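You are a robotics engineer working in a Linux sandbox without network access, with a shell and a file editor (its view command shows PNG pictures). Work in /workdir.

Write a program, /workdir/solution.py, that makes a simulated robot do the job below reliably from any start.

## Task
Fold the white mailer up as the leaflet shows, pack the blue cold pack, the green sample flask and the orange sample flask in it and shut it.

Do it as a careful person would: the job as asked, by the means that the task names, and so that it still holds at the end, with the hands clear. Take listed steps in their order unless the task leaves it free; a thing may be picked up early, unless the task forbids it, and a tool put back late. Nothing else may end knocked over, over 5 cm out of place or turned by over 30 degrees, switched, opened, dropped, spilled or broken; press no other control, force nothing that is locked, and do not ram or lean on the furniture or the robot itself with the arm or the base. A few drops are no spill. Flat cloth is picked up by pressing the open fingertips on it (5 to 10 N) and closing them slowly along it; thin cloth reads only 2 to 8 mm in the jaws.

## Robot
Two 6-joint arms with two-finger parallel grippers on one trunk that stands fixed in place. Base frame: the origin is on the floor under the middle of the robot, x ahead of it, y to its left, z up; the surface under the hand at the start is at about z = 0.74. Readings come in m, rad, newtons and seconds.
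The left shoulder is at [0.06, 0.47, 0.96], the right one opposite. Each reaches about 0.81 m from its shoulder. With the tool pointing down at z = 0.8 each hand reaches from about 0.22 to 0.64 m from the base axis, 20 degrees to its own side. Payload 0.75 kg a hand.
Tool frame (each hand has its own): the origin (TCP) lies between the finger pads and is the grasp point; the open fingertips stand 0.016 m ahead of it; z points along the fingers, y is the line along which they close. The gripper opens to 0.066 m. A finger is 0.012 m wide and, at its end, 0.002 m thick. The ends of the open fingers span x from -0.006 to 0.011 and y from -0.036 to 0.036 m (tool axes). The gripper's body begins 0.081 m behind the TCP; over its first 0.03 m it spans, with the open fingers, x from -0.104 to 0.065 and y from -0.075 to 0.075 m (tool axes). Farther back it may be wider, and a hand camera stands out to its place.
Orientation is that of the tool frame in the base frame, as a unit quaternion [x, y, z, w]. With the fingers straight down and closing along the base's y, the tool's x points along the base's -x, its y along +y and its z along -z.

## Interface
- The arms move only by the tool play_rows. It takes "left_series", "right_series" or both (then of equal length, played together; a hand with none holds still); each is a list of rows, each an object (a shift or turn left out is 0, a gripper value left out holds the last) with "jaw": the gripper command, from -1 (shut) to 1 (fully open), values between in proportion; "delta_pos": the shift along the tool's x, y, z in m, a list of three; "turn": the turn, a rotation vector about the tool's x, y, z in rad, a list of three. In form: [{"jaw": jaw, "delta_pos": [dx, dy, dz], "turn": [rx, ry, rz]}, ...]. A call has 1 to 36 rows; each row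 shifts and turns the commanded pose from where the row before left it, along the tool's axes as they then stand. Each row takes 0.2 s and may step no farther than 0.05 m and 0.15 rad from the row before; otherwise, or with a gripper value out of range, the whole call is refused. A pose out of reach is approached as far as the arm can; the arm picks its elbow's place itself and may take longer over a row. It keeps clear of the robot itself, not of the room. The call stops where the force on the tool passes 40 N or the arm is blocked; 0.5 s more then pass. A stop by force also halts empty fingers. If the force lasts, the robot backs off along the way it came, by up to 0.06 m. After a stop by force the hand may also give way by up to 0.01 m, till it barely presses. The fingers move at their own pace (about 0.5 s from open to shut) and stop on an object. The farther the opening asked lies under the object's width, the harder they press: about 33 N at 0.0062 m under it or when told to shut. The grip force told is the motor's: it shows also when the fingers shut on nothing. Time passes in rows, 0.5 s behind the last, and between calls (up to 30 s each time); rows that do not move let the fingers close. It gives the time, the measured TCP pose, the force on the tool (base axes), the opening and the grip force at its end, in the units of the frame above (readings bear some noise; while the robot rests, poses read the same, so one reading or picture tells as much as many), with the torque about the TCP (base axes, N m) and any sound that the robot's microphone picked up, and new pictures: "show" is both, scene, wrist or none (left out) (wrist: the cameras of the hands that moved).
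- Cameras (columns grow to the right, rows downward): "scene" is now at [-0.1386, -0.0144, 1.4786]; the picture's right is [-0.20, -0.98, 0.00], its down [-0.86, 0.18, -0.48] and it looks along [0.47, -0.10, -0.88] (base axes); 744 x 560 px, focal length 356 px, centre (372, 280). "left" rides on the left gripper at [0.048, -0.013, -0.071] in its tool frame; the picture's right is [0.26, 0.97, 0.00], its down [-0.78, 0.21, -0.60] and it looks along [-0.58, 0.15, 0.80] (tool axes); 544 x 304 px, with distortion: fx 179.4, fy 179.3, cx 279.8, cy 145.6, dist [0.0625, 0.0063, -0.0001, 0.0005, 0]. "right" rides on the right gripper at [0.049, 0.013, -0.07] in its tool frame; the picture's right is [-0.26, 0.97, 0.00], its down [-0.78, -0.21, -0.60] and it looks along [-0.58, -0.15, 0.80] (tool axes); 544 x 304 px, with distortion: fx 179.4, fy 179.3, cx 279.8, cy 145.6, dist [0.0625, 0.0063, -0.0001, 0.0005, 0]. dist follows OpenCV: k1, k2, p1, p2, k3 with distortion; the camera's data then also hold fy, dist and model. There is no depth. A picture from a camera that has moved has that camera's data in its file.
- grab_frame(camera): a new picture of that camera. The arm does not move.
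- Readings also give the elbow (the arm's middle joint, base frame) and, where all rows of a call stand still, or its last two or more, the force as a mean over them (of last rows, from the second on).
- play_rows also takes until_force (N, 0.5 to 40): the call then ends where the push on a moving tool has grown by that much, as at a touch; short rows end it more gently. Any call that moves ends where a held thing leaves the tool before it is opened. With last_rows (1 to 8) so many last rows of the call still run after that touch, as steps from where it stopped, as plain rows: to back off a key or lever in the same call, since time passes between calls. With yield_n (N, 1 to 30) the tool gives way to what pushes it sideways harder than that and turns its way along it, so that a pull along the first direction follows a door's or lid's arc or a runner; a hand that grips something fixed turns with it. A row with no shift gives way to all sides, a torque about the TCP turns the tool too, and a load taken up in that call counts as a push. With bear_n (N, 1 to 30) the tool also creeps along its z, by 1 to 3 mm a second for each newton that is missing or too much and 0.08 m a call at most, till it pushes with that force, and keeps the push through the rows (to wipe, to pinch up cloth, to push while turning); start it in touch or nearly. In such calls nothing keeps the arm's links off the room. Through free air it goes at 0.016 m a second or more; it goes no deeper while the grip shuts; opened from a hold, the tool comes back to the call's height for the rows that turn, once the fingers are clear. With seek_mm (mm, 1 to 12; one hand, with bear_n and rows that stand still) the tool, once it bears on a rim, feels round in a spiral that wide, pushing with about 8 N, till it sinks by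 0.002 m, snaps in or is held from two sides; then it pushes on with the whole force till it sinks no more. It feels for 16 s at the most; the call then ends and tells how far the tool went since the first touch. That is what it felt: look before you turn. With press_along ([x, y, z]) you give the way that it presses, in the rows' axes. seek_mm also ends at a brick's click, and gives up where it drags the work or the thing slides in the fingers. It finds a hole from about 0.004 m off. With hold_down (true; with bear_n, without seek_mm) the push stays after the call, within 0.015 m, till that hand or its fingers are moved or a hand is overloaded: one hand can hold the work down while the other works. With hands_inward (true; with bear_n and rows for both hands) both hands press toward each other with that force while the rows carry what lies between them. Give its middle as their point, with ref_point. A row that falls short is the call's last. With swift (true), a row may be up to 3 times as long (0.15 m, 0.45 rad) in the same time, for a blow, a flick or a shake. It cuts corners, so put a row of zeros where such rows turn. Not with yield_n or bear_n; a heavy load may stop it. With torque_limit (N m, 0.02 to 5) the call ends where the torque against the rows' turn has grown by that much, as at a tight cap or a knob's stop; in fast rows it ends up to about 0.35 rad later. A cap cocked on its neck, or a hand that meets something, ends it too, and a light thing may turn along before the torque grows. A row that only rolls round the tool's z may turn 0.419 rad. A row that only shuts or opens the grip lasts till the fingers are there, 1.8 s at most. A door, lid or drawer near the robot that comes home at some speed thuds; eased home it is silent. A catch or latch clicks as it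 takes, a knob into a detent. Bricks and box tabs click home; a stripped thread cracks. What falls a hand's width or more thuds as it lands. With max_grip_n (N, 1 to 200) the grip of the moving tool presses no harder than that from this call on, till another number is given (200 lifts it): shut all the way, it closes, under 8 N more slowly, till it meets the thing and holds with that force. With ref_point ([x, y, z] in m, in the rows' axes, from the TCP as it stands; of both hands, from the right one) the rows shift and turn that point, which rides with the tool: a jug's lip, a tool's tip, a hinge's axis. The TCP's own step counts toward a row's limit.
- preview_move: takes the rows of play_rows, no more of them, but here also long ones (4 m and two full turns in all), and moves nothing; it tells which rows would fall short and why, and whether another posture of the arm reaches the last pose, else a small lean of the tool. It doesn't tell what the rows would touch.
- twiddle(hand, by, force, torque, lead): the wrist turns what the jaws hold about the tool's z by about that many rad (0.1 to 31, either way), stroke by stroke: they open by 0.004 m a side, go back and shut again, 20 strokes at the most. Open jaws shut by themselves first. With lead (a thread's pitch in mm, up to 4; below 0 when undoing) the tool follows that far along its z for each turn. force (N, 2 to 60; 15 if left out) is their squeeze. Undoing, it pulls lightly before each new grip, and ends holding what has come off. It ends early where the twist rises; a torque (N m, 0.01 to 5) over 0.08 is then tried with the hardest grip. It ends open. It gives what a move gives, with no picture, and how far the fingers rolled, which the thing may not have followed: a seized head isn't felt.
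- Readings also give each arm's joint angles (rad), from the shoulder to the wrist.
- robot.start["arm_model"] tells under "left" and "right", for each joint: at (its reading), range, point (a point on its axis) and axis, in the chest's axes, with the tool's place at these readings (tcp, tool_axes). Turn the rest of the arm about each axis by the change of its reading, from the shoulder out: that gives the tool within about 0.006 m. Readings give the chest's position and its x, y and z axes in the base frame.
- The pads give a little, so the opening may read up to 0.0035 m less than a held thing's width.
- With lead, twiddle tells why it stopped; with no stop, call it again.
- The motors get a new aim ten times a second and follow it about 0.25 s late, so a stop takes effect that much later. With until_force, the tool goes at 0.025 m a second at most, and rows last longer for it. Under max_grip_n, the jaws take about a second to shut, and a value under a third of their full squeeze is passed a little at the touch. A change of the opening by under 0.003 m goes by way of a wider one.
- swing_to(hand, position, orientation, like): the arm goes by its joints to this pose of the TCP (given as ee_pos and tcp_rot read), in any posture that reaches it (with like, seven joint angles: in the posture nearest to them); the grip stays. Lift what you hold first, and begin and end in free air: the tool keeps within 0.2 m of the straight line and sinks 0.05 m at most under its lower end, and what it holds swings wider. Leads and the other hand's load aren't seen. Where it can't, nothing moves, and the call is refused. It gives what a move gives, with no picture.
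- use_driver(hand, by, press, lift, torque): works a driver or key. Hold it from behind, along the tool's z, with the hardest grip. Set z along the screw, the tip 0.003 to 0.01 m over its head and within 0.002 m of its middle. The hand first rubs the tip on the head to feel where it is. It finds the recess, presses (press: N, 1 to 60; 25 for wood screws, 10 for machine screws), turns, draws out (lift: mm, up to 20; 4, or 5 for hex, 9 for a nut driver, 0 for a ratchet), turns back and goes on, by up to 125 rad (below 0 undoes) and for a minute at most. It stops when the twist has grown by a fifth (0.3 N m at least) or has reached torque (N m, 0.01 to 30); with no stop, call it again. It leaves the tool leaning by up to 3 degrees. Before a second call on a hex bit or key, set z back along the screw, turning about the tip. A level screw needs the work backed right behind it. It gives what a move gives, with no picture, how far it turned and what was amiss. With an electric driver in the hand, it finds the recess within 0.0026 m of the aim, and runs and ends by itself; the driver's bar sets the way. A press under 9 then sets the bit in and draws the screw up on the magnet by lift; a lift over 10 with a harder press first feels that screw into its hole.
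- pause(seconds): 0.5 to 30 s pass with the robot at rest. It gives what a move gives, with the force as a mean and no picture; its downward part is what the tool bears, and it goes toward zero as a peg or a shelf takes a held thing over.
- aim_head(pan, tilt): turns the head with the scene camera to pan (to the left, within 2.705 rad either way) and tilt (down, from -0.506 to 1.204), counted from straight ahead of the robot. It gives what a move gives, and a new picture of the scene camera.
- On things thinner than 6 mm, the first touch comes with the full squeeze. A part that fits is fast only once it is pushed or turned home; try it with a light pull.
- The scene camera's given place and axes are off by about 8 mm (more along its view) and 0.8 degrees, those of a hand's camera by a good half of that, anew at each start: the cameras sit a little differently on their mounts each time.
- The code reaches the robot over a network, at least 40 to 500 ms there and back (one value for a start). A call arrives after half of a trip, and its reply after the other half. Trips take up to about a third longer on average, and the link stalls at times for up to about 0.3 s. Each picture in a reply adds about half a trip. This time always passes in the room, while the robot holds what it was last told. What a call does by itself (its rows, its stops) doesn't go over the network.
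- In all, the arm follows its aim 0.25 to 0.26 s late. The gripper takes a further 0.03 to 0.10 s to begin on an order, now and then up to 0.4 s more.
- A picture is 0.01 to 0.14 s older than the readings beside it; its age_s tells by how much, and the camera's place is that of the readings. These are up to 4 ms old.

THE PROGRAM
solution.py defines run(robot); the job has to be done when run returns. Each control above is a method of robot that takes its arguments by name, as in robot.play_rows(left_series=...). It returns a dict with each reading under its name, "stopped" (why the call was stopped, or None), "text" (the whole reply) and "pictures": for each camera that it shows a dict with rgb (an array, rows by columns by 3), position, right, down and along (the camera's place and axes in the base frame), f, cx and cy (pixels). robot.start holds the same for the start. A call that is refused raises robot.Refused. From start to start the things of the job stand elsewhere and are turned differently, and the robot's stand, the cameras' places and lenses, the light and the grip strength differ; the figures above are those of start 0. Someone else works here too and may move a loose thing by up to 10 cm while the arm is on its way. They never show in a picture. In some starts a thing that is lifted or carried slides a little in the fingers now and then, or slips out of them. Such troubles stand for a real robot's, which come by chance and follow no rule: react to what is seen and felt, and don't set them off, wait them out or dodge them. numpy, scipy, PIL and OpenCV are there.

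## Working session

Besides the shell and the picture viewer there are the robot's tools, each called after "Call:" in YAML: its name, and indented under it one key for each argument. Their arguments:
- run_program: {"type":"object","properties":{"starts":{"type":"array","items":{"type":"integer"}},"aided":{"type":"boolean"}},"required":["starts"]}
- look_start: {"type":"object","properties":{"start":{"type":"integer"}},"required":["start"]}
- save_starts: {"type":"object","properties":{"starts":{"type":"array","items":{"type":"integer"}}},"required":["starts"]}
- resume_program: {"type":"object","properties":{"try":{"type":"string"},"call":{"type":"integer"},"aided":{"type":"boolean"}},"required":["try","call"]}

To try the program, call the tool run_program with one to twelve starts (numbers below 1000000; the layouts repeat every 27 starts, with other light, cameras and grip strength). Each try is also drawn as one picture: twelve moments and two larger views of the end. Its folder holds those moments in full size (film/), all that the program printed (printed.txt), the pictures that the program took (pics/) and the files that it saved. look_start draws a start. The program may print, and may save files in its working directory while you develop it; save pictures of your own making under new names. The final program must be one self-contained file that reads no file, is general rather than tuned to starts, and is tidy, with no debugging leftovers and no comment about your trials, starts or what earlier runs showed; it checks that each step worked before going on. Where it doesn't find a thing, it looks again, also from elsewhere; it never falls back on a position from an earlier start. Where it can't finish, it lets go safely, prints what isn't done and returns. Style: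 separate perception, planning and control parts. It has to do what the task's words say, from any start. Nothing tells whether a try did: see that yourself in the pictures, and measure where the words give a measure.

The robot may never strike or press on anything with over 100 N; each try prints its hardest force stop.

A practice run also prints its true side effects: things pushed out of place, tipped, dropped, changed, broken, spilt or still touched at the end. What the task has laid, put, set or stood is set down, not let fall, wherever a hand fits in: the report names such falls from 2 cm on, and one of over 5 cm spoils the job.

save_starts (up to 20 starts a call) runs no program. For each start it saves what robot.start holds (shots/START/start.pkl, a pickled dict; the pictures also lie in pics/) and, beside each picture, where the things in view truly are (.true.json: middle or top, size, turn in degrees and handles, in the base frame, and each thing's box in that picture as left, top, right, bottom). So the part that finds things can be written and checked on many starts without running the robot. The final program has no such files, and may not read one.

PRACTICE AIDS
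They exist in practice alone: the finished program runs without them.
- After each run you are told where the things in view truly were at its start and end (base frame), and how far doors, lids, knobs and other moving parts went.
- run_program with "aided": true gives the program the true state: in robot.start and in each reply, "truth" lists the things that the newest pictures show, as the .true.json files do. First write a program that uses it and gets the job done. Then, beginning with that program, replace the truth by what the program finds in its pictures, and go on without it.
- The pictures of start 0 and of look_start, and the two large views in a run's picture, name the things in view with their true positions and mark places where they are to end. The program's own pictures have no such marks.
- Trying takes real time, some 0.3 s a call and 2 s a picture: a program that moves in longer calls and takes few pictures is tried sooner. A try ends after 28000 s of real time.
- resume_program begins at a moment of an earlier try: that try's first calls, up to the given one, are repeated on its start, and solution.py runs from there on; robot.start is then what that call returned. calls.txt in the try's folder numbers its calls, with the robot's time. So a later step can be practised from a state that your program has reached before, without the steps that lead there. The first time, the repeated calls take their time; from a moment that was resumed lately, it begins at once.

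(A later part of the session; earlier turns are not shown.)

```bash
cd /workdir; cat dev/harness.py
```

```text
# ------------------------------------------------------------------ dev harness
import sys, os, pickle, time
np.set_printoptions(precision=1, suppress=True, linewidth=220)
SHORT={'front wall':'F','back wall':'B','left front ear':'LFe','right front ear':'RFe','left back ear':'LBe','right back ear':'RBe','left outer wall':'Lo','left wall top':'Lt','left inner wall':'Li','right outer wall':'Ro','right wall top':'Rt','right inner wall':'Ri','lid':'lid','left lid wing':'Lw','right lid wing':'Rw','tuck flap':'flap'}
def tstr(r):
    T={t['name']:t for t in r.get('truth',[])}; s=''
    if 'white mailer' in T: m=T['white mailer']; s=f"base {m['centre']} yaw {wrap(m['yaw']+90):.0f} tilt {m['tilt']} |"
    for k,v in SHORT.items():
        t=T.get('white mailer '+k)
        if t and abs(t['now'])>=0.5: s+=f" {v}={t['now']:.0f}"
    return s
PIV={'left outer wall':(0,93),'right outer wall':(0,-93),'back wall':(59,0),'front wall':(-59,0)}
def tplace(r):
    T={t['name']:t for t in r.get('truth',[])}; m=T['white mailer']; A=[(0,0)]; B=[m['centre'][:2]]
    for k,v in PIV.items():
        if 'white mailer '+k in T: A.append(v); B.append(T['white mailer '+k]['pivot'][:2])
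    A=np.array(A)*MM; B=np.array(B); a=A-A.mean(0); b=B-B.mean(0)
    yaw=np.degrees(np.arctan2((a[:,0]*b[:,1]-a[:,1]*b[:,0]).sum(),(a*b).sum())) if len(A)>2 else wrap(m['yaw']+90)
    return np.r_[B.mean(0)-turn(Z,yaw)[:2,:2]@A.mean(0),yaw]
class Proxy:
    def __init__(s,robot,n=0): s._r=robot; s.start=robot.start; s.Refused=robot.Refused; s.n=n; s.job=None; s.last=robot.start; s.shots=[]; s.quiet=False
    def __getattr__(s,name):
        f=getattr(s._r,name)
        def call(**k):
            r=f(**k); s.n+=1; s.last=r
            if name=='preview_move': return r
            o=f"#{s.n} t{r.get('time_s',0):.0f} {name[:4]}"
            if s.job and name=='play_rows':
                for h,a in s.job.rig.arms.items():
                    if h+'_series' in k:
                        a.take(r); e=gap(a.goal,a.pose)
                        o+=f" {h[0].upper()}{len(k[h+'_series'])} tip {(a.tip-[0,0,TABLE])*1e3} err {(a.tip-carry(a.goal,TIP))*1e3} {np.degrees(np.linalg.norm(e[3:])):.1f}d F {a.force.round()} w {a.width*1e3:.1f}"+(f" je {((a.q-a.goal_q)*1e3).round().astype(int)} lag {((a.aim_q-a.q)*1e3).round().astype(int)}" if getattr(s,'jv',0) else '')
            if r.get('pictures'):
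                o+=' '+','.join(r['pictures'])+' '+tstr(r)
                if s.job:
                    for a in s.job.rig.arms.values():
                        if 'time_s' in r: a.take(r)
                    rig=s.job.rig
                    for c,p in r['pictures'].items():
                        rec=dict(n=s.n,cam=c,pic=p,pose=rig.scene_pose if c=='scene' else rig.arms[c].pose@rig.mounts[c],truth=r.get('truth'),arms={h:(a.pose,a.width,a.q) for h,a in rig.arms.items()},gauge=getattr(s.job,'gauge',None))
                        pickle.dump(rec,open(f'shot{s.n:03d}_{c}.pkl','wb'))
            if not s.quiet or r.get('stopped'): print(o,r.get('stopped') or '',*[l for l in r['text'].split('\n') if any(w in l for w in ('sound','short','click','heard','thud'))],flush=True)
            return r
        return call
def begin(robot,ck=None):
    sys.stdout=open('log.txt','w')
    px=Proxy(robot)
    if ck is None: job=Job(px)
    else:
        d=pickle.load(open(ck,'rb')); px.n=d['n']; job=Job.__new__(Job); job.__dict__.update(d['job'])
        rig=job.rig=Rig.__new__(Rig); rig.__dict__.update(d['rig']); rig.robot=px; rig.arms={}
        for h in HANDS:
            a=rig.arms[h]=Arm.__new__(Arm); a.__dict__.update(d['arms'][h]); a.chain=Chain.__new__(Chain); a.chain.__dict__.update(d['chains'][h])
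        for a in rig.arms.values():
            if not hasattr(a,'pushing_point'): a.pushing_point=TIP
            if not hasattr(a,'sent_q'): a.sent_q=a.aim_q
            if not hasattr(a,'torque'): a.torque=O
            if not hasattr(a,'lead'): a.lead=np.zeros(6); a.push=np.zeros(3); a.loaded_q=a.goal_q
        job.left,job.right=rig.arms['left'],rig.arms['right']; 'time_s' in robot.start and rig.take(robot.start)
    px.job=job; return job
def checkpoint(job,tag=''):
    rig=job.rig; n=rig.robot.n; plain=lambda o,*no:{k:v for k,v in o.__dict__.items() if k not in no}
    pickle.dump(dict(n=n,job=plain(job,'rig','left','right'),rig=plain(rig,'robot','arms','reply'),arms={h:plain(a,'chain') for h,a in rig.arms.items()},chains={h:plain(a.chain) for h,a in rig.arms.items()}),open(f'ck{n}.pkl','wb'))
    print('== checkpoint',n,tag,flush=True)
def peek(job,cam='scene'):
    """picture + truth; sets job.place from the truth"""
    v=job.rig.view(cam); r=job.rig.robot.last
    if any(t['name']=='white mailer' for t in r.get('truth',[])):
        if getattr(job,'gauge',None) is None: job.gauge=on_table(job.place)@inverse(on_table(tplace(r)))
        T=job.gauge@on_table(tplace(r)); job.place=np.r_[T[:2,3],np.degrees(np.arctan2(T[1,0],T[0,0]))]
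    return v
def B(job,u,v,w=0): return carry(on_table(job.place),np.array([u,v,w])*MM)
def HP(job,u,v,w,heading=0,lean=0,toward=0,point=TIP): return hand_pose(B(job,u,v,w),heading+job.place[2],lean,toward+job.place[2],point)
O=np.zeros(3)
def truetip(job,a):
    v=peek(job,a.hand); P,k,n=sight_on_blank(v,job.place,(10,6,4,3,3)); T=P@inverse(job.rig.mounts[a.hand])
    print('   seen tips',carry(inverse(on_table(job.place))@T,[TIP+Y*a.width/2,TIP-Y*a.width/2]).ravel()*1e3,'model',carry(inverse(on_table(job.place))@a.pose,[TIP+Y*a.width/2,TIP-Y*a.width/2]).ravel()*1e3,n)
def pol(t,r,h=59,s=1,off=0):
    """(u,w) of a point r from a hinge at u=s*h, folded by t, off mm outside the card's middle"""
    c,n=np.cos(np.radians(t)),np.sin(np.radians(t)); return s*(h+r*c+off*n),1.5+r*n-off*c
def ang(job):
    T={t['name']:t for t in job.rig.robot.last.get('truth',[])}
    return {v:T['white mailer '+k]['now'] for k,v in SHORT.items() if 'white mailer '+k in T}
def sync(job):
    r=job.rig.robot.last
    if any(t['name']=='white mailer' for t in r.get('truth',[])):
        T=job.gauge@on_table(tplace(r)); job.place=np.r_[T[:2,3],np.degrees(np.arctan2(T[1,0],T[0,0]))]
def inb(job,p): return carry(inverse(on_table(job.place)),p)*1e3
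def chain(h,ls,angs):
    a=np.radians(np.cumsum(angs)); return np.array([h+np.dot(ls,np.cos(a)),1.5+np.dot(ls,np.sin(a))])
def pad(arm,side): return TIP+side*Y*arm.width/2
def reporter(job,arm,keys,other=None):
    rig=job.rig; rig.robot.quiet=True
    def rep(tag='',pt=TIP,cam='scene',play=True,a=arm,keys=keys,**opt):
        s=any(x.rows for x in rig.arms.values()) and rig.play(**opt); F=a.force; t=job.heard=rig.reply.get('text',''); peek(job,cam); A=ang(job)
        print(f'#{rig.robot.n}',tag,s or '','pl',job.place*[1e3,1e3,1],'tip',inb(job,carry(a.pose,pt)),'goal',inb(job,carry(a.goal,pt)),' '.join(f'{k}={A.get(k)}' for k in keys),'F',F.round(),f'w{a.width*1e3:.0f}',*[l for l in t.split('\n') if any(w in l for w in ('sound','short','click','heard','thud'))],flush=True)
        assert not s
    return rep
def rolled(job,u,v,w,heading,lu,lv,point=TIP):
    """fingers lean by lu toward -u, then by lv toward +v"""
    Rm=turn(Z,job.place[2])@turn(X,lv)@turn(Y,lu)@turn(Z,heading)@DOWN
    return frame(B(job,u,v,w)-Rm@point,Rm)

def hold(job,arm,u,v,heading,lean,toward,P=15):
    arm.swing(HP(job,u,v,60,heading,lean,toward),jaw=1).line(HP(job,u,v,15,heading,lean,toward)).line(HP(job,u,v,3,heading,lean,toward),.05).shift(O,push=-P*Z,rows=2)
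def unhold(arm,h=.08): arm.shift(O,push=O).shift(h*Z)
def press(job,arm,P,tol=3,n=4):
    for _ in range(n):
        if abs(arm.force[2]-P)<tol and not arm.rows: break
        if not arm.rows: arm.shift(O,push=arm.push-Z*np.clip(.85*(P-arm.force[2]),-12,12))
        assert not job.rig.play()
def tips(job,arm,tag=''):
    y=Y*max(arm.width,0)/2
    print(' ',tag,'tips',inb(job,carry(arm.pose,TIP+y)),inb(job,carry(arm.pose,TIP-y)),'goal w',inb(job,carry(arm.goal,[TIP+y,TIP-y]))[:,2],'F',arm.force.round(),'T',(np.array(job.rig.reply[arm.hand+'_wrist_torque'])*100).round(),'push',arm.push.round(),f'w{arm.width*1e3:.1f}',flush=True)
def pry(job,arm,key,u,v,inward,width,heading,P,C,angles,look=True):
    rig=job.rig; d=turn(Z,inward)@X; side=np.sign((turn(Z,heading)@Y)@d); far=TIP-side*Y*.033; near=TIP+side*Y*.033
    at=lambda s,w,lean: HP(job,u+s*d[0],v+s*d[1],w,heading,lean,inward,far)
    arm.swing(at(-5,40,5),jaw=1).line(at(-5,6,5)); rig.move(within=.002)
    arm.pushing_point=far
    arm.line(at(-5,0,5),.04); press(job,arm,8,3); floor=carry(arm.pose,far)[2]
    arm.line(at(4,0,5),.04); rig.play()
    lag=(carry(arm.pose,far)-carry(arm.goal,far))*[1,1,0]
    D=turn(Z,job.place[2])@d; axis=np.cross(Z,D)
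    arm.line(about(carry(arm.goal,far)+lag,axis,2.4)@shifted(arm.goal,lag*.7+(floor-TABLE+.0005)*Z)); arm.pushing_point=near*.8+far*.2; arm.shift(O,push=-P*Z*.8,rows=2)
    for _ in range(4):
        press(job,arm,P,4); hf=carry(arm.pose,far)[2]-floor; hn=carry(arm.pose,near)[2]-floor
        if hf<.0002 and hn<.0028: break
        arm.line(about(carry(arm.goal,TIP),axis,np.degrees((max(hn-.0024,0)-max(hf,0))/.066))@arm.goal)
    arm.wait(2,jaw=-1); rig.play(max_grip_n=C); tips(job,arm,f'closed, floor {(floor-TABLE)*1e3:.1f}'); arm.pushing_point=near
    base=arm.goal; hinge=carry(base,far)+D*width*MM+1*MM*Z; t0=0; t=0
    for t in angles if arm.width>.05 else ():
        more=arm.push-Z*np.clip(.8*(P-arm.force[2]),-10,10)
        for tt in np.linspace(t0,t,int(abs(t-t0)/6)+2)[1:]: arm.line(about(hinge,axis,tt)@base,push=more)
        s=rig.play(); t0=t; look and peek(job,arm.hand if look=='hand' else 'scene'); a=ang(job).get(key,np.nan); r=np.radians(a)
        h=(carry(arm.pose,TIP-side*Y*arm.width/2)[2]-floor)*1e3
        print(f'    t={t} {key}={a} slip {(h-(width*np.sin(r)+1.5-1.5*np.cos(r)))/np.cos(r):.2f} w {arm.width*1e3:.1f} F {arm.force.round()} hand {np.degrees(np.arcsin((arm.pose[:3,1]*-side)[2])):.1f} near {inb(job,carry(arm.pose,TIP+side*Y*arm.width/2))} pl {job.place*[1e3,1e3,1]} push {arm.push[2]:.0f} g {rig.reply[arm.hand+"_gripper_force"]}',s or '',flush=True)
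        if arm.width<.05 or s: break
    ok=arm.width>.05
    arm.wait(1,jaw=1).shift(-.006*(turn(axis,t)@D)).shift(O,push=O).shift(.03*Z); arm.pushing_point=TIP
    arm.line(shifted(about(hinge,axis,min(t,20))@base,.08*Z)); rig.play(max_grip_n=200); peek(job); print(f'#{rig.robot.n} pried',job.place*[1e3,1e3,1],tstr(rig.robot.last),flush=True)
    return ok

LONG={'F':'front','B':'back','LFe':'left front ear','RFe':'right front ear','LBe':'left back ear','RBe':'right back ear','Lo':'left outer','Lt':'left top','Li':'left inner','Ro':'right outer','Rt':'right top','Ri':'right inner','lid':'lid','Lw':'left wing','Rw':'right wing','flap':'flap'}
def M(job,**f):
    """mailer model from the last truth"""
    job.folds={**getattr(job,'folds',{}),**ang(job)}
    return Mailer(job.place,{LONG[k]:v for k,v in {**job.folds,**f}.items()})
def _box(x,y,d,st=6):
    g=[np.linspace(a,b,int((b-a)/st)+2) for a,b in (x,y,d)]; P=np.stack(np.meshgrid(*g,indexing='ij'),-1).reshape(-1,3)
    P=P[((P==P.min(0))|(P==P.max(0))).any(1)]; return np.c_[P[:,:2],17-P[:,2]]*MM
def _finger():
    P=[]
    for d in np.arange(0,90,3.):
        h=min(5+22*d/67,27); c=4*max(0,1-d/67); t=min(2.4+25.6*d/62,28)
        P.append(_box((c-h,c+h),(0,t),(d,d+.01),4))
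    return np.vstack(P)
_F=_finger(); _BODY={'rail':_box((-23,23),(-75,75),(89,117)),'cube':_box((40,63),(-25,25),(87,107)),'mount':_box((-120,-23),(-25,25),(107,152)),'wrist':_box((-32,32),(-32,32),(117,240),8)}
def cloud(pose,width):
    f=_F+Y*max(width,0)/2
    return {k:carry(pose,p) for k,p in {'f+':f,'f-':f*[1,-1,1],**_BODY}.items()}
def clear(m,pose,width,lim=6,tag=None):
    out=[]
    for part,p in cloud(pose,width).items():
        h=(p[:,2].min()-TABLE)*1e3
        if h<(lim if part[0]=='f' else 25): out.append(f'{part}/table {h:.0f}')
        pl=np.maximum(p[:,0]-.167,p[:,2]-.83).min()*1e3
        if pl<15: out.append(f'{part}/PLATE {pl:.0f}')
        if p[:,1].min()<-.57: out.append(f'{part}/WALL {p[:,1].min():.3f}')
        for name in PANELS:
            d=m.distance(name,p).min()*1e3
            if d<lim: out.append(f'{part}/{name} {d:.0f}')
    if tag is not None: print('   clear',tag,'; '.join(out))
    return out
def on_panel(m,panel,u,v,w,z,y,point=TIP):
    """tool pose with its point at (u,v,w) of a panel, tool z and y given in the panel's flat axes"""
    z=unit(z); y=unit(np.array(y)-z*np.dot(y,z)); Rm=np.stack([np.cross(y,z),y,z],1)
    return m.pose(panel)@frame(np.array([u,v,w])*MM-Rm@point,Rm)

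def SD(s): return 'left' if s>0 else 'right'
def bent(job,s,t,o=0): return Mailer(job.place,{SD(s)+' top':t/2,SD(s)+' inner':t/2,SD(s)+' outer':o})
def scoop(job,a,s,rep,P=8,t=42,r=48):
    out=TIP+s*Y*.033; pl=job.place.copy(); T=on_table(pl); V=T[:3,1]*s; rig=job.rig
    at=lambda v,w,lean: hand_pose(carry(T,np.array([0,s*v,w])*MM),pl[2],lean,pl[2]-s*90,out)
    g=hand_pose(Mailer(pl,{SD(s)+' top':t/2,SD(s)+' inner':t/2}).point(0,s*(175+r),1.5,SD(s)+' inner'),pl[2],90-t,pl[2]-s*90)
    a.line(at(257,6,28)); rig.move(within=.003); a.pushing_point=out
    a.line(at(257,0,28),.04).shift(O,push=-4*Z); press(job,a,P,2.5); floor=(carry(a.pose,out)[2]-TABLE)*1e3
    a.line(at(246,floor,28),.04,push=a.push-V*3); rep('at edge',out)
    a.line(at(243,12,36),.04,push=-V*2); rep('up',out)
    a.line(g,.04,push=-V*1); rep('in',out); a.pushing_point=TIP
    a.wait(1,jaw=0).wait(1,jaw=-1).shift(O,push=O); rep('shut',max_grip_n=200)
    return g
def pinch(job,a,m,panel,u,v,z,y,depth=45,width=.04,swing=True):
    g=on_panel(m,panel,u,v,1.5,z,y); pre=shifted(g,-depth*MM*g[:3,2])
    (a.swing if swing else a.line)(pre,jaw=jaw_for(width)); a.line(g,.1); job.rig.move(within=.004); a.wait(2,jaw=-1); assert not job.rig.play(max_grip_n=200)
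    return g
def stickB(job,t,back=0,rr=None):
    a=np.radians(np.interp(t,(20,60,90,120,150),(-10,10,30,50,70))); r=np.interp(t,(60,120),(225,160)); v=np.interp(t,(60,120),(-50,-30))
    m=Mailer(job.place,{'back':t}); z=np.array([0,np.cos(a),np.sin(a)]); P=m.pose('back')
    return on_panel(m,'back',59+r,v-back,-8,z,P[:3,:3].T@-(on_table(job.place)[:3,0]))

def edge_h(job,s):
    A=ang(job); k=SD(s)[0].upper(); m=Mailer(job.place,{SD(s)+' outer':A.get(k+'o',0),SD(s)+' top':A.get(k+'t',0),SD(s)+' inner':A.get(k+'i',0)})
    return (m.point(0,s*248.5,0,SD(s)+' inner')[2]-TABLE)*1e3
def flick(job,a,s,C,angles,rep,lean=10,P=9,deg=4,u=0,first=True):
    rig=job.rig; out=TIP+s*Y*.033; D=-s*on_table(job.place)[:3,1]; place=job.place.copy()
    def at(t,r=155.5,w=0):
        p=Mailer(place,{SD(s)+' outer':t}).point(u,s*(93+r),w,SD(s)+' outer')
        return hand_pose(p,place[2],lean,place[2]-s*90,out)
    if first: a.swing(at(0,162,40),jaw=1)
    a.line(at(0,162,6)); rig.move(within=.003); a.pushing_point=out
    a.line(at(0,162,0),.04).shift(O,push=-4*Z); press(job,a,P,2.5); floor=carry(a.pose,out)[2]-TABLE
    a.line(at(0,155.5,floor*1e3),.04,push=a.push+D*(C+2)); rep('at edge',out); t0=0
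    for t in angles:
        for tt in np.linspace(t0,t,int(abs(t-t0)/deg)+2)[1:]:
            a.line(at(tt,155.5,floor*1e3),push=turn(np.cross(D,Z),-tt)@D*C)
        t0=t; rep(t,out); print('      depth',edge_h(job,s)-(carry(a.pose,out)[2]-TABLE-floor)*1e3)
    a.line(at(t,158,floor*1e3),push=O,rows=3).line(at(t,166,floor*1e3),.05); rep('off',out); print('      gap',edge_h(job,s))
def cs(d): return np.cos(np.radians(d)),np.sin(np.radians(d))
def tipped(place,deg): return about(carry(on_table(place),[.059,0,0]),on_table(place)[:3,1],deg)
def truthp(job,name): return [t['centre'] for t in job.rig.robot.last.get('truth',[]) if name in t['name']]
def noseup(S,p,lift=0): return on_table(S)@frame([-.05*p/45,0,lift])@about(np.array([.3165,0,0]),Y,p)
def gF(S,f,p,v=-35,a=0,r=42):
    c,n=cs(a); return noseup(S,p)@inverse(on_table(S))@on_panel(Mailer(S,{'front':f}),'front',-59-r,v,1.5,(c,n,0),-Z)
def handle(S,t,s=1,r=48,u=0): return hand_pose(Mailer(S,{SD(s)+' top':t/2,SD(s)+' inner':t/2}).point(u,s*(175+r),1.5,SD(s)+' inner'),S[2],90-t,S[2]-s*90)
def nosedown(S,deg): return about(carry(on_table(S),[-.134,0,0]),on_table(S)[:3,1],-deg)
def gF(S,f,p,v=-40,a=0,r=42,y=Z):
    c,n=cs(a); return tipped(S,p)@on_panel(Mailer(S,{'front':f}),'front',-59-r,v,1.5,(c,n,0),y)
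def st(job): print('     ',tstr(job.rig.robot.last),flush=True)
def ear_pose(job,s,wall,t,r=42,w=22,lean=45,bear=15,base=None,heading=None):
    """shut fingertips pushing an ear's outer face; wall=+1 back, -1 front"""
    pl=job.place if base is None else base; c,n=cs(t); off=5
    u=wall*(59-r*n+off*c); v=s*(90+r*c+off*n); toward=-s*(90+wall*bear)
    hd=toward if heading is None else heading
    return hand_pose(carry(on_table(pl),np.array([u,v,w])*MM),pl[2]+hd,lean,pl[2]+toward)
EAR={1:((-30,20,60,100,140),(46,42,32,30,32),(0,0,0,-15,-40)),-1:((-30,20,60,100,140),(32,32,30,28,30),(8,8,0,-10,-25))}
def ear2(job,s,wall,t,base=None,r=43,w=22):
    ts,ls,bs=EAR[wall]; return ear_pose(job,s,wall,t,r,np.interp(t,(40,100),(w-4,w+8)),np.interp(t,ts,ls),np.interp(t,ts,bs),base)
EAR={1:((-30,20,60,100,140),(42,40,34,32,32),(0,0,-5,-20,-35)),-1:((-30,20,60,100,140),(30,30,30,30,30),(0,0,0,0,-10))}
EW={1:.044,-1:.0}
def ear2(job,s,wall,t,base=None,r=43,w=22):
    ts,ls,bs=EAR[wall]; p=ear_pose(job,s,wall,t,r,np.interp(t,(40,100),(w-4,w+8)),np.interp(t,ts,ls),np.interp(t,ts,bs),base)
    return p@frame(-Y*EW[wall]/2*wall*s)
EAR={1:((-30,20,60,100,140),(50,50,48,46,44),(5,0,-12,-20,-28)),-1:((-30,20,60,100,140),(32,32,32,35,38),(0,0,0,0,-5))}
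def ear2(job,s,wall,t,base=None,r=43,w=27):
    ts,ls,bs=EAR[wall]; return ear_pose(job,s,wall,t,r,w,np.interp(t,ts,ls),np.interp(t,ts,bs),base)
def do_ear(job,a,s,wall,dwell=5,top=143):
    key=SD(s)[0].upper()+'FB'[wall>0]+'e'; rep=reporter(job,a,(key,'F','B','lid')); pl=job.place.copy(); f=lambda t,**k: ear2(job,s,wall,t,pl,**k)
    t0=-40; out=on_table(pl)[:3,1]*s
    a.line(shifted(f(t0),.04*Z+.06*out),jaw=-1).line(f(t0)); rep('start')
    for t in (20,60,100,125,top):
        for tt in np.linspace(t0,t,4)[1:]: a.line(f(tt),.08)
        t0=t; rep(t); clear(M(job),a.pose,0,3,tag=t)
    job.rig.robot.pause(seconds=dwell)
    a.line(f(110)).line(f(70,r=50)).shift(.05*Z+.06*out); rep('rest'); st(job)
def roll_pose(S,s,v,w,lean,width,u=0):
    return hand_pose(carry(on_table(S),np.array([u,s*v,w])*MM),S[2]+180,lean,S[2]-s*90,TIP+s*Y*width*MM/2)
def arc(deg,r,c=(93,1.5)): return c[0]+r*np.cos(np.radians(deg)),c[1]+r*np.sin(np.radians(deg))
def roll_pose(S,s,v,w,lean,width,hd=180,u=0):
    return hand_pose(carry(on_table(S),np.array([u,s*v,w])*MM),S[2]-s*hd,lean,S[2]-s*90,TIP+s*Y*width*MM/2)
def stickB(job,t,back=0,S=None):
    S=job.place if S is None else S
    a=np.radians(np.interp(t,(20,60,85,105,125),(-10,10,35,55,70))); r=np.interp(t,(60,85,105,125),(225,190,130,60)); v=np.interp(t,(60,120),(-50,-20))
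    m=Mailer(S,{'back':t}); z=np.array([-np.interp(t,(105,150),(0,.35)),np.cos(a),np.sin(a)])*[-1,1,1]*[-1,1,1]; P=m.pose('back')
    return on_panel(m,'back',59+r,v-back,-6,z,P[:3,:3].T@-(on_table(S)[:3,0]))
```

```bash
cd /workdir; cat dev/steps.py; cat tmp/r_AB.py
```

```text
S1=np.array([.305,-.215,0]); S2=np.array([.345,-.18,0]); HT=50
def wB(job,R):
    p=inb(job,R.tip); return 180-np.degrees(np.arctan2(p[2]-1.5,59-p[0]))+np.degrees(5/np.hypot(p[2],59-p[0]))
def do_back(job):
    rig=job.rig; L,R=job.left,job.right; DRY='DRY' in globals()
    rep=reporter(job,L,('Lo','Lt','Li','B','lid'))
    L.line(handle(job.place,HT)).line(shifted(handle(S1,HT),.004*Z)); rep('moved')
    L.line(nosedown(S1,16)@handle(S1,HT),.08); rep('presented'); st(job)
    R.swing(shifted(stickB(job,15,70,S1),.03*Z),jaw=-1).line(stickB(job,15,60,S1)).line(stickB(job,15,0,S1)); rig.move()
    L.line(handle(S1,HT),.08,push=-5*Z); rep('laid'); st(job)
    rep=reporter(job,R,('Li','B','lid','LBe','RBe')); t0=15
    pl=lambda: S1 if DRY else job.place
    for t in (45,70,100):
        for tt in np.linspace(t0,t,7)[1:]: R.line(stickB(job,tt,0,pl()))
        t0=t; rep(t); clear(M(job),R.pose,0,3,tag=t)
    for t in (115,128,142): R.line(pressB(pl(),t))
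    rep('down'); clear(M(job),R.pose,0,3,tag=t); d=R.goal[:3,2]
    for i in range(1 if DRY else 10):
        R.shift(O,push=R.push+d*np.clip(.85*(25-R.force[2]),-12,16),rows=2).wait(2); rep(f'press {R.push[2]:.0f}'); print('     est',wB(job,R))
        if wB(job,R)>160: break
    R.shift(O,push=O,rows=2)
    for t in (128,110,90,75): R.line(pressB(pl(),t))
    rep('rest'); st(job)
def pressB(S,t): return hand_pose(Mailer(S,{'back':t}).point(59+66,-15,-2,'back'),S[2]+90,np.interp(t,(110,142),(45,17)),S[2]+180)
def even(*arms):
    n=max(len(a.rows) for a in arms)
    for a in arms: a.wait(n-len(a.rows))
def do_front(job,a=0):
    rig=job.rig; L,R=job.left,job.right; rep=reporter(job,R,('Li','F','B','lid')); S=S2
    R.shift(.03*X+.03*Z).line(HP(job,120,-230,150,60)); rig.move(); job.place=S
    R.line(HP(job,40,-230,200,60)).swing(HP(job,-80,-170,200,90,20,0),jaw=1)
    L.line(handle(S,HT),push=O,speed=.08).line(tipped(S,25)@handle(S,HT),.08)
    g=gF(S,30,25,-58,a,y=-Z); low=TIP+Y*.033; p=inb(job,carry(g,low))
    at=lambda u,w: shifted(g,B(job,u,p[1],w)-carry(g,low))
    R.line(at(-135,130)); rep('nose up'); st(job); job.place=S
    R.line(at(-125,68)).line(at(-100,62)).line(g); rep('in'); clear(M(job),R.pose,.066,3,tag='in')
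    R.wait(1,jaw=0).wait(1,jaw=-1); rep('shut')
    f0,p0=30,25
    for f,p in ((45,18),(65,10),(92,0)):
        for k in (.25,.5,.75,1):
            pp=p0+k*(p-p0); R.line(gF(S,f0+k*(f-f0),pp,-58,a,y=-Z)); L.line(tipped(S,pp)@handle(S,HT)); even(L,R)
        f0,p0=f,p; rep(f)
    L.shift(O,push=-4*Z); rig.play(); R.wait(1,jaw=-1).line(gF(S,92,0,-58,20,y=-Z),rows=6); rep('lean',max_grip_n=4); st(job)
    R.wait(2,jaw=-1); rep('hard',max_grip_n=200)
    L.shift(O,push=O).wait(1,jaw=jaw_for(.03)).shift(-.045*L.goal[:3,2]); rig.play(); press(job,R,12); rep('let go'); st(job)
def do_ear(job,a,s,wall,top=143,t0=-45):
    key=SD(s)[0].upper()+'FB'[wall>0]+'e'; rep=reporter(job,a,(key,'F','B','lid')); pl=job.place.copy(); f=lambda t,**k: ear2(job,s,wall,t,pl,**k)
    out=on_table(pl)[:3,1]*s
    a.line(shifted(f(t0),.04*Z+.06*out),jaw=-1).line(f(t0)); rep('start')
    for t in (20,100,top):
        for tt in np.linspace(t0,t,7)[1:]: a.line(f(tt),.08)
        t0=t; rep(t); clear(M(job),a.pose,0,3,tag=t)
    a.line(f(110)).line(f(70,r=50)).shift(.05*Z+.06*out); rep('rest'); st(job)
def ear2(job,s,wall,t,base=None,r=43,w=27):
    pl=job.place if base is None else base; c,n=cs(t); p=carry(on_table(pl),np.array([wall*(59-r*n+5*c),s*(90+r*c+5*n),w])*MM)
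    lean=50 if wall>0 else np.interp(t,(60,140),(32,38))
    return hand_pose(p,pl[2]-s*(95 if wall>0 else 90),lean,pl[2]-s*(np.interp(t,(0,50),(96,90)) if wall>0 else 90))
def nudge(job,a,s):
    rep=reporter(job,a,('F','B','lid',SD(s)[0].upper()+'w')); at=lambda u,v,w: HP(job,u,s*v,w,-s*95,45,-s*95)
    a.line(at(40,185,110)).line(at(95,185,130)).line(at(95,125,135)).line(at(35,125,135),.08); rep('nudge')
    a.line(at(45,185,130)); rep('nudged'); st(job)
S3=np.array([.305,-.115,0])
def do_roll(job,a,s,b,slide=None):
    k=SD(s)[0].upper(); rep=reporter(job,a,(k+'o',k+'t',k+'i',k+'Fe',k+'Be','F','B')); DRY='DRY' in globals()
    def go(*pts,speed=.08,tag=None):
        for v,w,lean,width,hd in pts: a.line(roll_pose(job.place,s,v,w,lean,width,hd),speed,jaw=jaw_for(width*MM))
        rep(tag or (round(v),round(w))); clear(M(job),a.pose,a.width,1,tag='')
    go((275,70,45,0,90),(262,12,48,0,90),speed=.15)
    go((232,14,48,0,90),(222,26,46,0,90))
    go((200,42,42,0,90))
    go((*arc(30,100),42,0,105))
    go((*arc(50,100),38,0,130))
    go((*arc(70,100),32,0,155))
    if slide is not None:
        T=on_table(slide)@inverse(on_table(job.place)); b.shift(O,push=O); a.wait(1); a.line(T@a.goal,.06); b.line(T@b.goal,.06); even(a,b); b.shift(O,push=-8*Z)
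        if DRY: job.place=slide
        rep('slid'); st(job)
    checkpoint(job)
    go((*arc(88,102),26,20,175)); go((*arc(102,104),20,45,180))
    for p in ((50,100,16,62),(39,84,16,64),(41,62,14,60),(50,45,8,48)): go((*p,180))
def ear_point(s,wall,t,r=43,w=27,off=5):
    c,n=cs(t); return wall*(59-r*n+off*c),s*(90+r*c+off*n),w
def ear_stroke(job,a,s,wall,ts,ori,ws=((0,100),(27,27)),back=()):
    key=SD(s)[0].upper()+'FB'[wall>0]+'e'; rep=reporter(job,a,(key,'F','B','lid')); pl=job.place.copy(); out=on_table(pl)[:3,1]*s
    def f(t,r=43): h,l,to=ori(t); return hand_pose(carry(on_table(pl),np.array(ear_point(s,wall,t,r,np.interp(t,*ws)))*MM),pl[2]+s*h,l,pl[2]+s*to)
    a.line(shifted(f(ts[0]),.04*Z+.06*out),jaw=-1).line(f(ts[0])); rep('start')
    for t0,t in zip(ts,ts[1:]):
        for tt in np.linspace(t0,t,int((t-t0)/14)+2)[1:]: a.line(f(tt),.08)
        rep(t); clear(M(job),a.pose,0,2,tag=t)
    for t in back: a.line(f(t,48))
    a.shift(.04*Z+.06*out); rep('rest'); st(job)
def do_ears(job,a,s):
    ear_stroke(job,a,s,-1,(-35,90,158),lambda t:(-90,np.interp(t,(60,140),(32,38)),-90),back=(120,80))
    ear_stroke(job,a,s,1,(-55,20,98),lambda t:(-95,49,np.interp(t,(0,50),(-96,-90))),back=(60,))
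    ear_stroke(job,a,s,1,(25,100,152),lambda t:(-158,34,-42),((55,100),(42,30)),back=(120,80))
def wall_grip(S,s,o,t,r=45): return hand_pose(Mailer(S,{SD(s)+' outer':o,SD(s)+' top':t*.2,SD(s)+' inner':t*.8}).point(0,s*(175+r),1.5,SD(s)+' inner'),S[2],90-t-o,S[2]-s*90)
def raise_wall(job,a,s):
    k=SD(s)[0].upper(); rep=reporter(job,a,(k+'o',k+'t',k+'i',k+'Fe',k+'Be','F','B')); low=TIP+s*Y*.033; pl=job.place.copy()
    a.line(HP(job,0,s*275,70,0,40,-s*90,low),jaw=1).line(HP(job,0,s*260,12,0,42,-s*90,low)).line(wall_grip(pl,s,0,45),.08); rep('in')
    a.wait(4,jaw=-1); rep('shut',max_grip_n=10); o0,t0=0,45
    for o,t in ((20,40),(40,30),(60,15),(85,-5)):
        for x in (.25,.5,.75,1): a.line(wall_grip(pl,s,o0+x*(o-o0),t0+x*(t-t0)),.08)
        o0,t0=o,t; rep(o); clear(M(job),a.pose,a.width,2,tag='')
    a.wait(1,jaw=jaw_for(.03)).shift(-.045*a.goal[:3,2]); rep('off',max_grip_n=200); st(job)
def do_roll(job,a,s,b,slide=None):
    k=SD(s)[0].upper(); rep=reporter(job,a,(k+'o',k+'t',k+'i',k+'Fe',k+'Be','F','B')); DRY='DRY' in globals()
    def go(*pts,speed=.08,tag=None):
        for v,w,lean,width,hd in pts: a.line(roll_pose(job.place,s,v,w,lean,width,hd),speed,jaw=jaw_for(width*MM))
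        rep(tag or (round(v),round(w))); clear(M(job),a.pose,a.width,1,tag='')
    go((210,150,35,0,130),(205,95,35,0,140),speed=.15)
    go((*arc(55,104),34,0,150))
    go((*arc(72,102),30,0,165))
    if slide is not None:
        T=on_table(slide)@inverse(on_table(job.place)); F=b.push; b.shift(O,push=F*.4); a.wait(1); a.line(T@a.goal,.06); b.line(T@b.goal,.06); even(a,b); b.shift(O,push=F)
        if DRY: job.place=slide
        rep('slid'); st(job)
    checkpoint(job)
    go((*arc(88,102),26,20,175)); go((*arc(102,104),20,45,180))
    for p in ((50,100,16,62),(39,84,16,64),(41,62,14,60),(50,45,8,48)): go((*p,180))
def nudge(job,a,s):
    rep=reporter(job,a,('F','B','lid',SD(s)[0].upper()+'w')); at=lambda u,v,w: HP(job,u,s*v,w,-s*95,45,-s*95)
    a.line(at(40,185,170),jaw=-1).line(at(95,185,160)).line(at(95,125,140)).line(at(35,125,140),.08); rep('nudge')
    a.line(at(50,175,165)); rep('nudged'); st(job)
def do_roll(job,a,s,b,slide=None):
    k=SD(s)[0].upper(); rep=reporter(job,a,(k+'o',k+'t',k+'i',k+'Fe',k+'Be','F','B')); DRY='DRY' in globals()
    def go(*pts,speed=.08,tag=None):
        for v,w,lean,width,hd in pts: a.line(roll_pose(job.place,s,v,w,lean,width,hd),speed,jaw=jaw_for(width*MM))
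        rep(tag or (round(v),round(w))); clear(M(job),a.pose,a.width,1,tag='')
    lean=lambda d: b.line(about(B(job,-59,0,1.5),on_table(job.place)[:3,1],d)@b.goal,rows=3)
    if slide is not None: lean(-6)
    go((275,130,42,0,95),(262,35,45,0,90),speed=.15)
    go((215,30,45,0,90),(198,40,44,0,95))
    go((*arc(30,100),42,0,105))
    go((*arc(50,100),38,0,130))
    go((*arc(70,100),32,0,155))
    if slide is not None:
        lean(6); rig=job.rig; rig.play(); peek(job)
        T=on_table(slide)@inverse(on_table(job.place)); F=b.push; b.shift(O,push=F*.4); a.wait(1); a.line(T@a.goal,.06); b.line(T@b.goal,.06); even(a,b); b.shift(O,push=F)
        if DRY: job.place=slide
        rep('slid'); st(job)
    checkpoint(job)
    go((*arc(88,102),26,20,175)); go((*arc(102,104),20,45,180))
    for p in ((50,100,16,62),(39,84,16,64),(41,62,14,60),(50,45,8,48)): go((*p,180))
def nudge(job,a,s,top=28):
    rep=reporter(job,a,('F','B','lid',SD(s)[0].upper()+'w',SD(s)[0].upper()+'Be')); pl=job.place.copy()
    def at(b,l,v=62,off=6): return hand_pose(Mailer(pl,{'back':b,'lid':l}).point(134+102,s*v,-off,'lid'),pl[2]-s*115,58,pl[2]-s*115)
    a.line(HP(job,60,s*200,190,-s*110,50,-s*110),jaw=-1).line(at(68,-5,190)).line(at(68,-5)); rep('behind'); clear(M(job),a.pose,0,8,tag='')
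    a.line(at(80,0),.08).line(at(91,0),.08).line(at(91,top/2),.08).line(at(91,top),.08); rep('bent'); clear(M(job),a.pose,0,3,tag='')
    a.line(at(91,0),.08).line(at(80,0)).line(at(80,0,190)); rep('nudged'); st(job)
def do_roll(job,a,s,b,slide=None,u=-14):
    k=SD(s)[0].upper(); rep=reporter(job,a,(k+'o',k+'t',k+'i',k+'Fe',k+'Be','F','B','lid')); DRY='DRY' in globals()
    def go(*pts,speed=.08,tag=None):
        for v,w,lean,width,hd in pts: a.line(roll_pose(job.place,s,v,w,lean,width,hd,u),speed,jaw=jaw_for(width*MM))
        rep(tag or (round(v),round(w))); clear(M(job),a.pose,a.width,3,tag='')
    lean=lambda d: b.line(about(B(job,-59,0,1.5),on_table(job.place)[:3,1],d)@b.goal,rows=3)
    if slide is not None: lean(-6)
    go((275,130,42,0,95),(262,12,48,0,90),speed=.15)
    go((232,14,48,0,90),(222,26,46,0,90))
    go((200,42,42,0,90))
    go((*arc(30,100),42,0,105))
    go((*arc(50,100),38,0,130))
    go((*arc(70,100),32,0,155))
    if slide is not None:
        lean(6); rig=job.rig; rig.play(); peek(job)
        T=on_table(slide)@inverse(on_table(job.place)); F=b.push; b.shift(O,push=F*.4); a.wait(1); a.line(T@a.goal,.06); b.line(T@b.goal,.06); even(a,b); b.shift(O,push=F)
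        if DRY: job.place=slide
        rep('slid'); st(job)
    checkpoint(job)
    go((*arc(88,102),26,20,175)); go((*arc(102,104),20,45,180))
    for p in ((50,100,16,62),(39,84,16,64),(41,62,14,60),(50,45,8,48)): go((*p,180))
def side_pose(S,s,u,v,w,lean,width):
    """fingers pointing inward, jaws along u; (u,v,w) is the rear fingertip"""
    return hand_pose(carry(on_table(S),np.array([u,s*v,w])*MM),S[2]-s*90,lean,S[2]-s*90,TIP+s*Y*width*MM/2)
def right_back(job,a,s):
    k=SD(s)[0].upper(); rep=reporter(job,a,(k+'o',k+'t',k+'i',k+'Fe',k+'Be','F','B','lid',k+'w')); pl=job.place.copy(); pt=TIP+s*Y*.033
    def go(*pts,tag=None):
        for u,v,w,lean,width in pts: a.line(side_pose(pl,s,u,v,w,lean,width),.08,jaw=jaw_for(width*MM))
        rep(tag or (u,v,w),pt); clear(M(job),a.pose,a.width,3,tag='')
    go((30,152,92,45,0),(100,152,100,48,66))
    go((100,110,112,50,66))
    go((53,110,112,50,66))
    go((66,112,112,50,66),(66,156,98,45,66))
    go((0,156,92,42,0))
def roll_over(job,a,s,u=-14):
    k=SD(s)[0].upper(); rep=reporter(job,a,(k+'o',k+'t',k+'i',k+'Fe',k+'Be','F','B','lid'))
    def go(*pts,speed=.08,tag=None):
        for v,w,lean,width,hd in pts: a.line(roll_pose(job.place,s,v,w,lean,width,hd,u),speed,jaw=jaw_for(width*MM))
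        rep(tag or (round(v),round(w))); clear(M(job),a.pose,a.width,3,tag='')
    go((*arc(70,100),32,0,155))
    go((*arc(88,102),26,20,175),(*arc(102,104),20,45,180))
    go((50,100,16,62,180),(39,84,16,64,180))
    go((41,62,14,60,180),(50,45,8,48,180))
def roll_over(job,a,s,u=-10):
    k=SD(s)[0].upper(); rep=reporter(job,a,(k+'o',k+'t',k+'i','F','B')); pl=job.place.copy()
    def go(*pts,speed=.06,tag=None):
        for v,w,lean,width,hd in pts: a.line(roll_pose(pl,s,v,w,lean,width,hd,u),speed,jaw=jaw_for(width*MM))
        rep(tag or (round(v),round(w)),TIP+s*Y*width*MM/2); clear(M(job),a.pose,a.width,1,tag='')
    go((128,88,36,0,155),(108,90,36,0,180))
    go((92,91,36,0,180))
    go((83,87,36,12,180))
    go((78,79,38,24,180))
    go((77,71,38,26,180))
    go((58,62,24,44,180))
    go((55,45,12,44,180))
    go((70,30,3,27,180))
    go((78,24,0,19,180))
    go((82,20,0,14,180))
def roll_over(job,a,s,u=-10):
    k=SD(s)[0].upper(); rep=reporter(job,a,(k+'o',k+'t',k+'i','F','B')); pl=job.place.copy()
    def go(*pts,speed=.06,tag=None):
        for v,w,lean,width,hd in pts: a.line(roll_pose(pl,s,v,w,lean,width,hd,u),speed,jaw=jaw_for(width*MM))
        rep(tag or (round(v),round(w)),TIP+s*Y*width*MM/2); clear(M(job),a.pose,a.width,1,tag='')
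    go((128,86,30,0,155),(108,88,25,0,180),(94,88,22,30,180))
    go((80,87,20,34,180))
    go((72,80,18,36,180))
    go((62,68,15,42,180))
    go((50,44,8,50,180))
    go((54,20,0,46,180))
    checkpoint(job)
    go((68,26,0,31,180))
    go((78,34,0,21,180))
    go((85,40,0,12,180))
def right_back(job,a,s,to=44):
    k=SD(s)[0].upper(); rep=reporter(job,a,(k+'o',k+'t',k+'i',k+'Fe',k+'Be','F','B','lid',k+'w')); pl=job.place.copy(); pt=TIP+s*Y*.033
    def go(*pts,tag=None):
        for u,v,w,lean,width in pts: a.line(side_pose(pl,s,u,v,w,lean,width),.08,jaw=jaw_for(width*MM))
        rep(tag or (u,v,w),pt); clear(M(job),a.pose,a.width,3,tag='')
    go((30,152,92,45,0),(100,152,100,48,66))
    go((100,110,112,50,66))
    go((53,110,112,50,66))
    go((to,110,112,50,66))
    go((66,112,112,50,66),(66,156,98,45,66))
    go((0,156,92,42,0))
S4=np.array([.32,-.10,0])
def wall_hold(S,s=1,w=48,u=-12): return hand_pose(carry(on_table(S),np.array([u,s*89.5,w])*MM),S[2]+180)
def do_ears(job,a,s):
    ear_stroke(job,a,s,1,(-55,20,98),lambda t:(-95,49,np.interp(t,(0,50),(-96,-90))),back=(60,))
    ear_stroke(job,a,s,1,(25,100,152),lambda t:(-158,34,-42),((55,100),(42,30)),back=(120,80))
    ear_stroke(job,a,s,-1,(-35,90,158),lambda t:(-90,np.interp(t,(60,140),(32,38)),-90),back=(120,80))
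S4=np.array([.345,-.06,3])
def right_ears(job,a,s=-1):
    rep=reporter(job,a,('RBe','RFe','F','B','lid','Rw')); pl=job.place.copy(); out=on_table(pl)[:3,1]*s
    def f(t,lean,to,w,wd,r=43): return hand_pose(carry(on_table(pl),np.array(ear_point(s,1,t,r,w))*MM),pl[2]+to,lean,pl[2]+to,TIP+s*Y*wd*MM/2)
    path=((-50,52,98,27,0),(-32,52,97,27,0),(-15,52,97,27,0),(3,53,96,27,0),(20,54,95,27,0),(40,54,93,27,0),(60,55,92,27,0),(80,56,90,27,0),(100,58,88,27,0),(115,59,86,27,20),(130,60,85,27,40),(142,60,85,27,50),(153,60,85,27,58))
    a.swing(shifted(f(*path[0]),.04*Z+.06*out),jaw=-1).line(f(*path[0])); rep('start')
    for p in path[1:]:
        a.line(f(*p),.08,jaw=jaw_for(p[4]*MM))
        if p[0] in (20,100,130,153): rep(p[0],TIP+s*Y*p[4]*MM/2); clear(M(job),a.pose,a.width,2,tag='')
    a.line(f(120,59,86,27,20),jaw=jaw_for(.02)).line(f(85,56,90,27,0,48),jaw=-1).shift(.04*Z+.07*out); rep('rest'); st(job)
    ear_stroke(job,a,s,-1,(-35,90,158),lambda t:(-90,np.interp(t,(60,140),(32,38)),-90),back=(120,80))
def seat(job,a,s,u=-10):
    k=SD(s)[0].upper(); rep=reporter(job,a,(k+'o',k+'t',k+'i','F','B')); pl=job.place.copy()
    a.line(roll_pose(pl,s,72,32,-4,60,180,u),.04,jaw=jaw_for(.06)); rep('open')
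    a.wait(8,jaw=-1); rep('push',max_grip_n=3)
    a.shift(-.02*Z,speed=.015); rep('down')
    a.wait(2,jaw=jaw_for(.045)).shift(.09*Z); rep('off',max_grip_n=200); pl=job.place.copy()
    at=lambda w: roll_pose(pl,s,88.5,w,0,0,180,-5)
    a.line(at(100),jaw=-1).line(at(86),.05); job.rig.move(within=.002)
    a.line(at(77),.03); press(job,a,24); rep('pressed')
    a.shift(O,push=O).shift(.03*Z); rep('off'); st(job)
def right_raise(job,a,b,s=-1,u=-10):
    rep=reporter(job,a,('Ro','Rt','Ri','RFe','RBe','F','B')); pl=job.place.copy(); g=b.goal
    def go(*pts,speed=.08,tag=None):
        for v,w,lean,width,hd in pts: a.line(roll_pose(pl,s,v,w,lean,width,hd,u),speed,jaw=jaw_for(width*MM))
        rep(tag or (round(v),round(w))); clear(M(job),a.pose,a.width,3,tag='')
    b.line(about(B(job,0,95,0),on_table(pl)[:3,0],-8)@g,push=O)
    go((275,110,44,0,90),(275,16,48,0,90),speed=.15)
    go((228,16,48,0,90))
    b.line(g,push=-5*Z,rows=4)
    go((218,36,46,0,90))
    go((*arc(30,120),44,0,100))
    go((*arc(50,112),38,0,125))
    go((*arc(70,100),32,0,145))
def roll_over(job,a,s,u=-10):
    k=SD(s)[0].upper(); rep=reporter(job,a,(k+'o',k+'t',k+'i','F','B')); pl=job.place.copy()
    def go(*pts,speed=.06,tag=None):
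        for v,w,lean,width,hd in pts: a.line(roll_pose(pl,s,v,w,lean,width,hd,u),speed,jaw=jaw_for(width*MM))
        rep(tag or (round(v),round(w)),TIP+s*Y*width*MM/2); clear(M(job),a.pose,a.width,1,tag='')
    go((108,88,25,0,165),(94,88,22,30,170))
    go((80,87,20,34,175))
    go((72,80,18,36,180))
    go((62,68,15,42,180))
    go((50,44,8,50,180))
    go((54,20,0,46,180))
    checkpoint(job)
    go((68,26,0,40,180))
    go((74,32,-4,50,180))
S5=np.array([.345,-.07,18])
def right_ears(job,a,s=-1):
    ts=(-50,20,100,130,158); ori=lambda t:(-np.interp(t,ts,(95,94,82,62,48)),np.interp(t,ts,(53,54,54,52,54)),-np.interp(t,ts,(97,96,90,72,63)))
    ear_stroke(job,a,s,1,(-50,20,100,160),ori,((55,100),(29,37)),back=(125,85))
    ear_stroke(job,a,s,-1,(-35,90,158),lambda t:(-90,np.interp(t,(60,140),(32,38)),-90),((0,100),(29,29)),back=(120,80))
def right_raise(job,a,b,s=-1,u=-10):
    rep=reporter(job,a,('Ro','Rt','Ri','RFe','RBe','F','B')); pl=S4; g=wall_hold(S4)
    def go(*pts,speed=.08,tag=None):
        for v,w,lean,width,hd in pts: a.line(roll_pose(pl,s,v,w,lean,width,hd,u),speed,jaw=jaw_for(width*MM))
        rep(tag or (round(v),round(w))); clear(M(job),a.pose,a.width,3,tag='')
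    b.line(shifted(g,.002*Z),.08,push=O).line(about(carry(on_table(pl),[0,.095,0]),on_table(pl)[:3,0],-8)@g)
    go((275,130,44,0,90),speed=.15); go((275,16,48,0,90),speed=.15)
    go((228,16,48,0,90))
    b.line(g,push=-5*Z,rows=4)
    go((215,36,46,0,90)); pl=pl if 'DRY' in globals() else job.place.copy()
    go((185,52,44,0,95))
    go((160,54,42,0,100))
    go((*arc(48,72),40,0,110))
    go((*arc(65,72),36,0,130))
    go((*arc(80,74),32,0,145))
def seat(job,a,s,u=-10):
    k=SD(s)[0].upper(); rep=reporter(job,a,(k+'o',k+'t',k+'i','F','B')); pl=job.place.copy()
    a.line(roll_pose(pl,s,68,17,-3,62,180,u),.04,jaw=jaw_for(.062)); rep('open')
    a.wait(6,jaw=-1); rep('push',max_grip_n=4)
    for i in range(3):
        a.shift(.022*Z,speed=.02); rep('up')
        a.shift(-.022*Z,speed=.015); rep('down')
        if 'click' in job.heard: break
    a.wait(2,jaw=jaw_for(.045)).shift(.09*Z); rep('off',max_grip_n=200); pl=job.place.copy()
    at=lambda w: roll_pose(pl,s,88.5,w,0,0,180,-5)
    a.line(at(100),jaw=-1).line(at(86),.05); job.rig.move(within=.002)
    a.line(at(77),.03); press(job,a,24); rep('pressed')
    a.shift(O,push=O).shift(.03*Z); rep('off'); st(job)
def seat(job,a,s,u=-10):
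    k=SD(s)[0].upper(); rep=reporter(job,a,(k+'o',k+'t',k+'i','F','B')); pl=job.place.copy()
    a.line(roll_pose(pl,s,70,15,-3,62,180,u),.04,jaw=jaw_for(.062)); rep('open')
    a.wait(4,jaw=-1); rep('push',max_grip_n=5)
    for i in range(3):
        a.wait(1,jaw=-1).shift(.022*Z,speed=.02); rep('up',max_grip_n=10+3*i)
        a.wait(1,jaw=-1).shift(-.022*Z,speed=.015); rep('down',max_grip_n=4)
        if 'click' in job.heard: break
    a.wait(2,jaw=jaw_for(.045)).shift(.09*Z); rep('off',max_grip_n=200); pl=job.place.copy()
    at=lambda w: roll_pose(pl,s,88.5,w,0,0,180,-5)
    a.line(at(100),jaw=-1).line(at(86),.05); job.rig.move(within=.002)
    a.line(at(77),.03); press(job,a,24); rep('pressed')
    a.shift(O,push=O).shift(.03*Z); rep('off'); st(job)
def run(robot):
    job=begin(robot,'/workdir/runs/014_start13/ck25.pkl'); rig=job.rig; L,R=job.left,job.right; DRY='DRY' in globals()
    peek(job); rep=reporter(job,L,('Lo','Lt','Li'))
    hold(job,R,0,-20,90,0,0); press(job,R,17); rep('held',a=R)
    flick(job,L,1,5,(8,2),rep)
    g=scoop(job,L,1,rep); unhold(R); rep('free',cam='left'); peek(job); g=L.pose
    checkpoint(job)
    rel=inverse(on_table(job.place))@g; goal=np.array([.30,-.225,0]); T=on_table(goal)
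    L.shift(.01*Z).line(shifted(T@rel,.01*Z)).line(T@rel); rep('moved'); print(tstr(rig.robot.last))
    L.line(T@about(np.array([-.134,0,0]),Y,-16)@rel,.08); rep('presented'); print(tstr(rig.robot.last),[t['centre'] for t in rig.robot.last.get('truth',[]) if 'flap' in t['name']])
    job.place=goal; rep=reporter(job,R,('B','lid','flap','Lo'))
    R.swing(shifted(stickB(job,15,70),.03*Z),jaw=-1).line(stickB(job,15,60)).line(stickB(job,15)); rig.move()
    L.line(T@about(np.array([-.134,0,0]),Y,-8)@rel,.08).wait(2,jaw=jaw_for(.04)); L.shift(-.05*L.goal[:3,2]); rep('laid'); print(tstr(rig.robot.last))
    job.place=goal; L.swing(HP(job,0,158,100,90,34,-90),jaw=1).line(HP(job,0,158,40,90,36,-90)).line(HP(job,0,158,3,90,36,-90),.08).shift(O,push=-15*Z); press(job,L,18); rep('held',a=L); t0=15; print(tstr(rig.robot.last))
    for t in (35,55,72,90,110,130,145,155):
        for tt in np.linspace(t0,t,5)[1:]: R.line(stickB(job,tt))
        t0=t; rep(t); clear(M(job,B=t-4),L.goal,.066,tag=t)
    for t in np.linspace(155,70,10): R.line(stickB(job,t))
    rep('rest')
    for t in np.linspace(70,155,10): R.line(stickB(job,t))
    rep('again'); rig.robot.pause(seconds=10)
    for t in np.linspace(155,70,10): R.line(stickB(job,t))
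    rep('rest after dwell')
    checkpoint(job)
```

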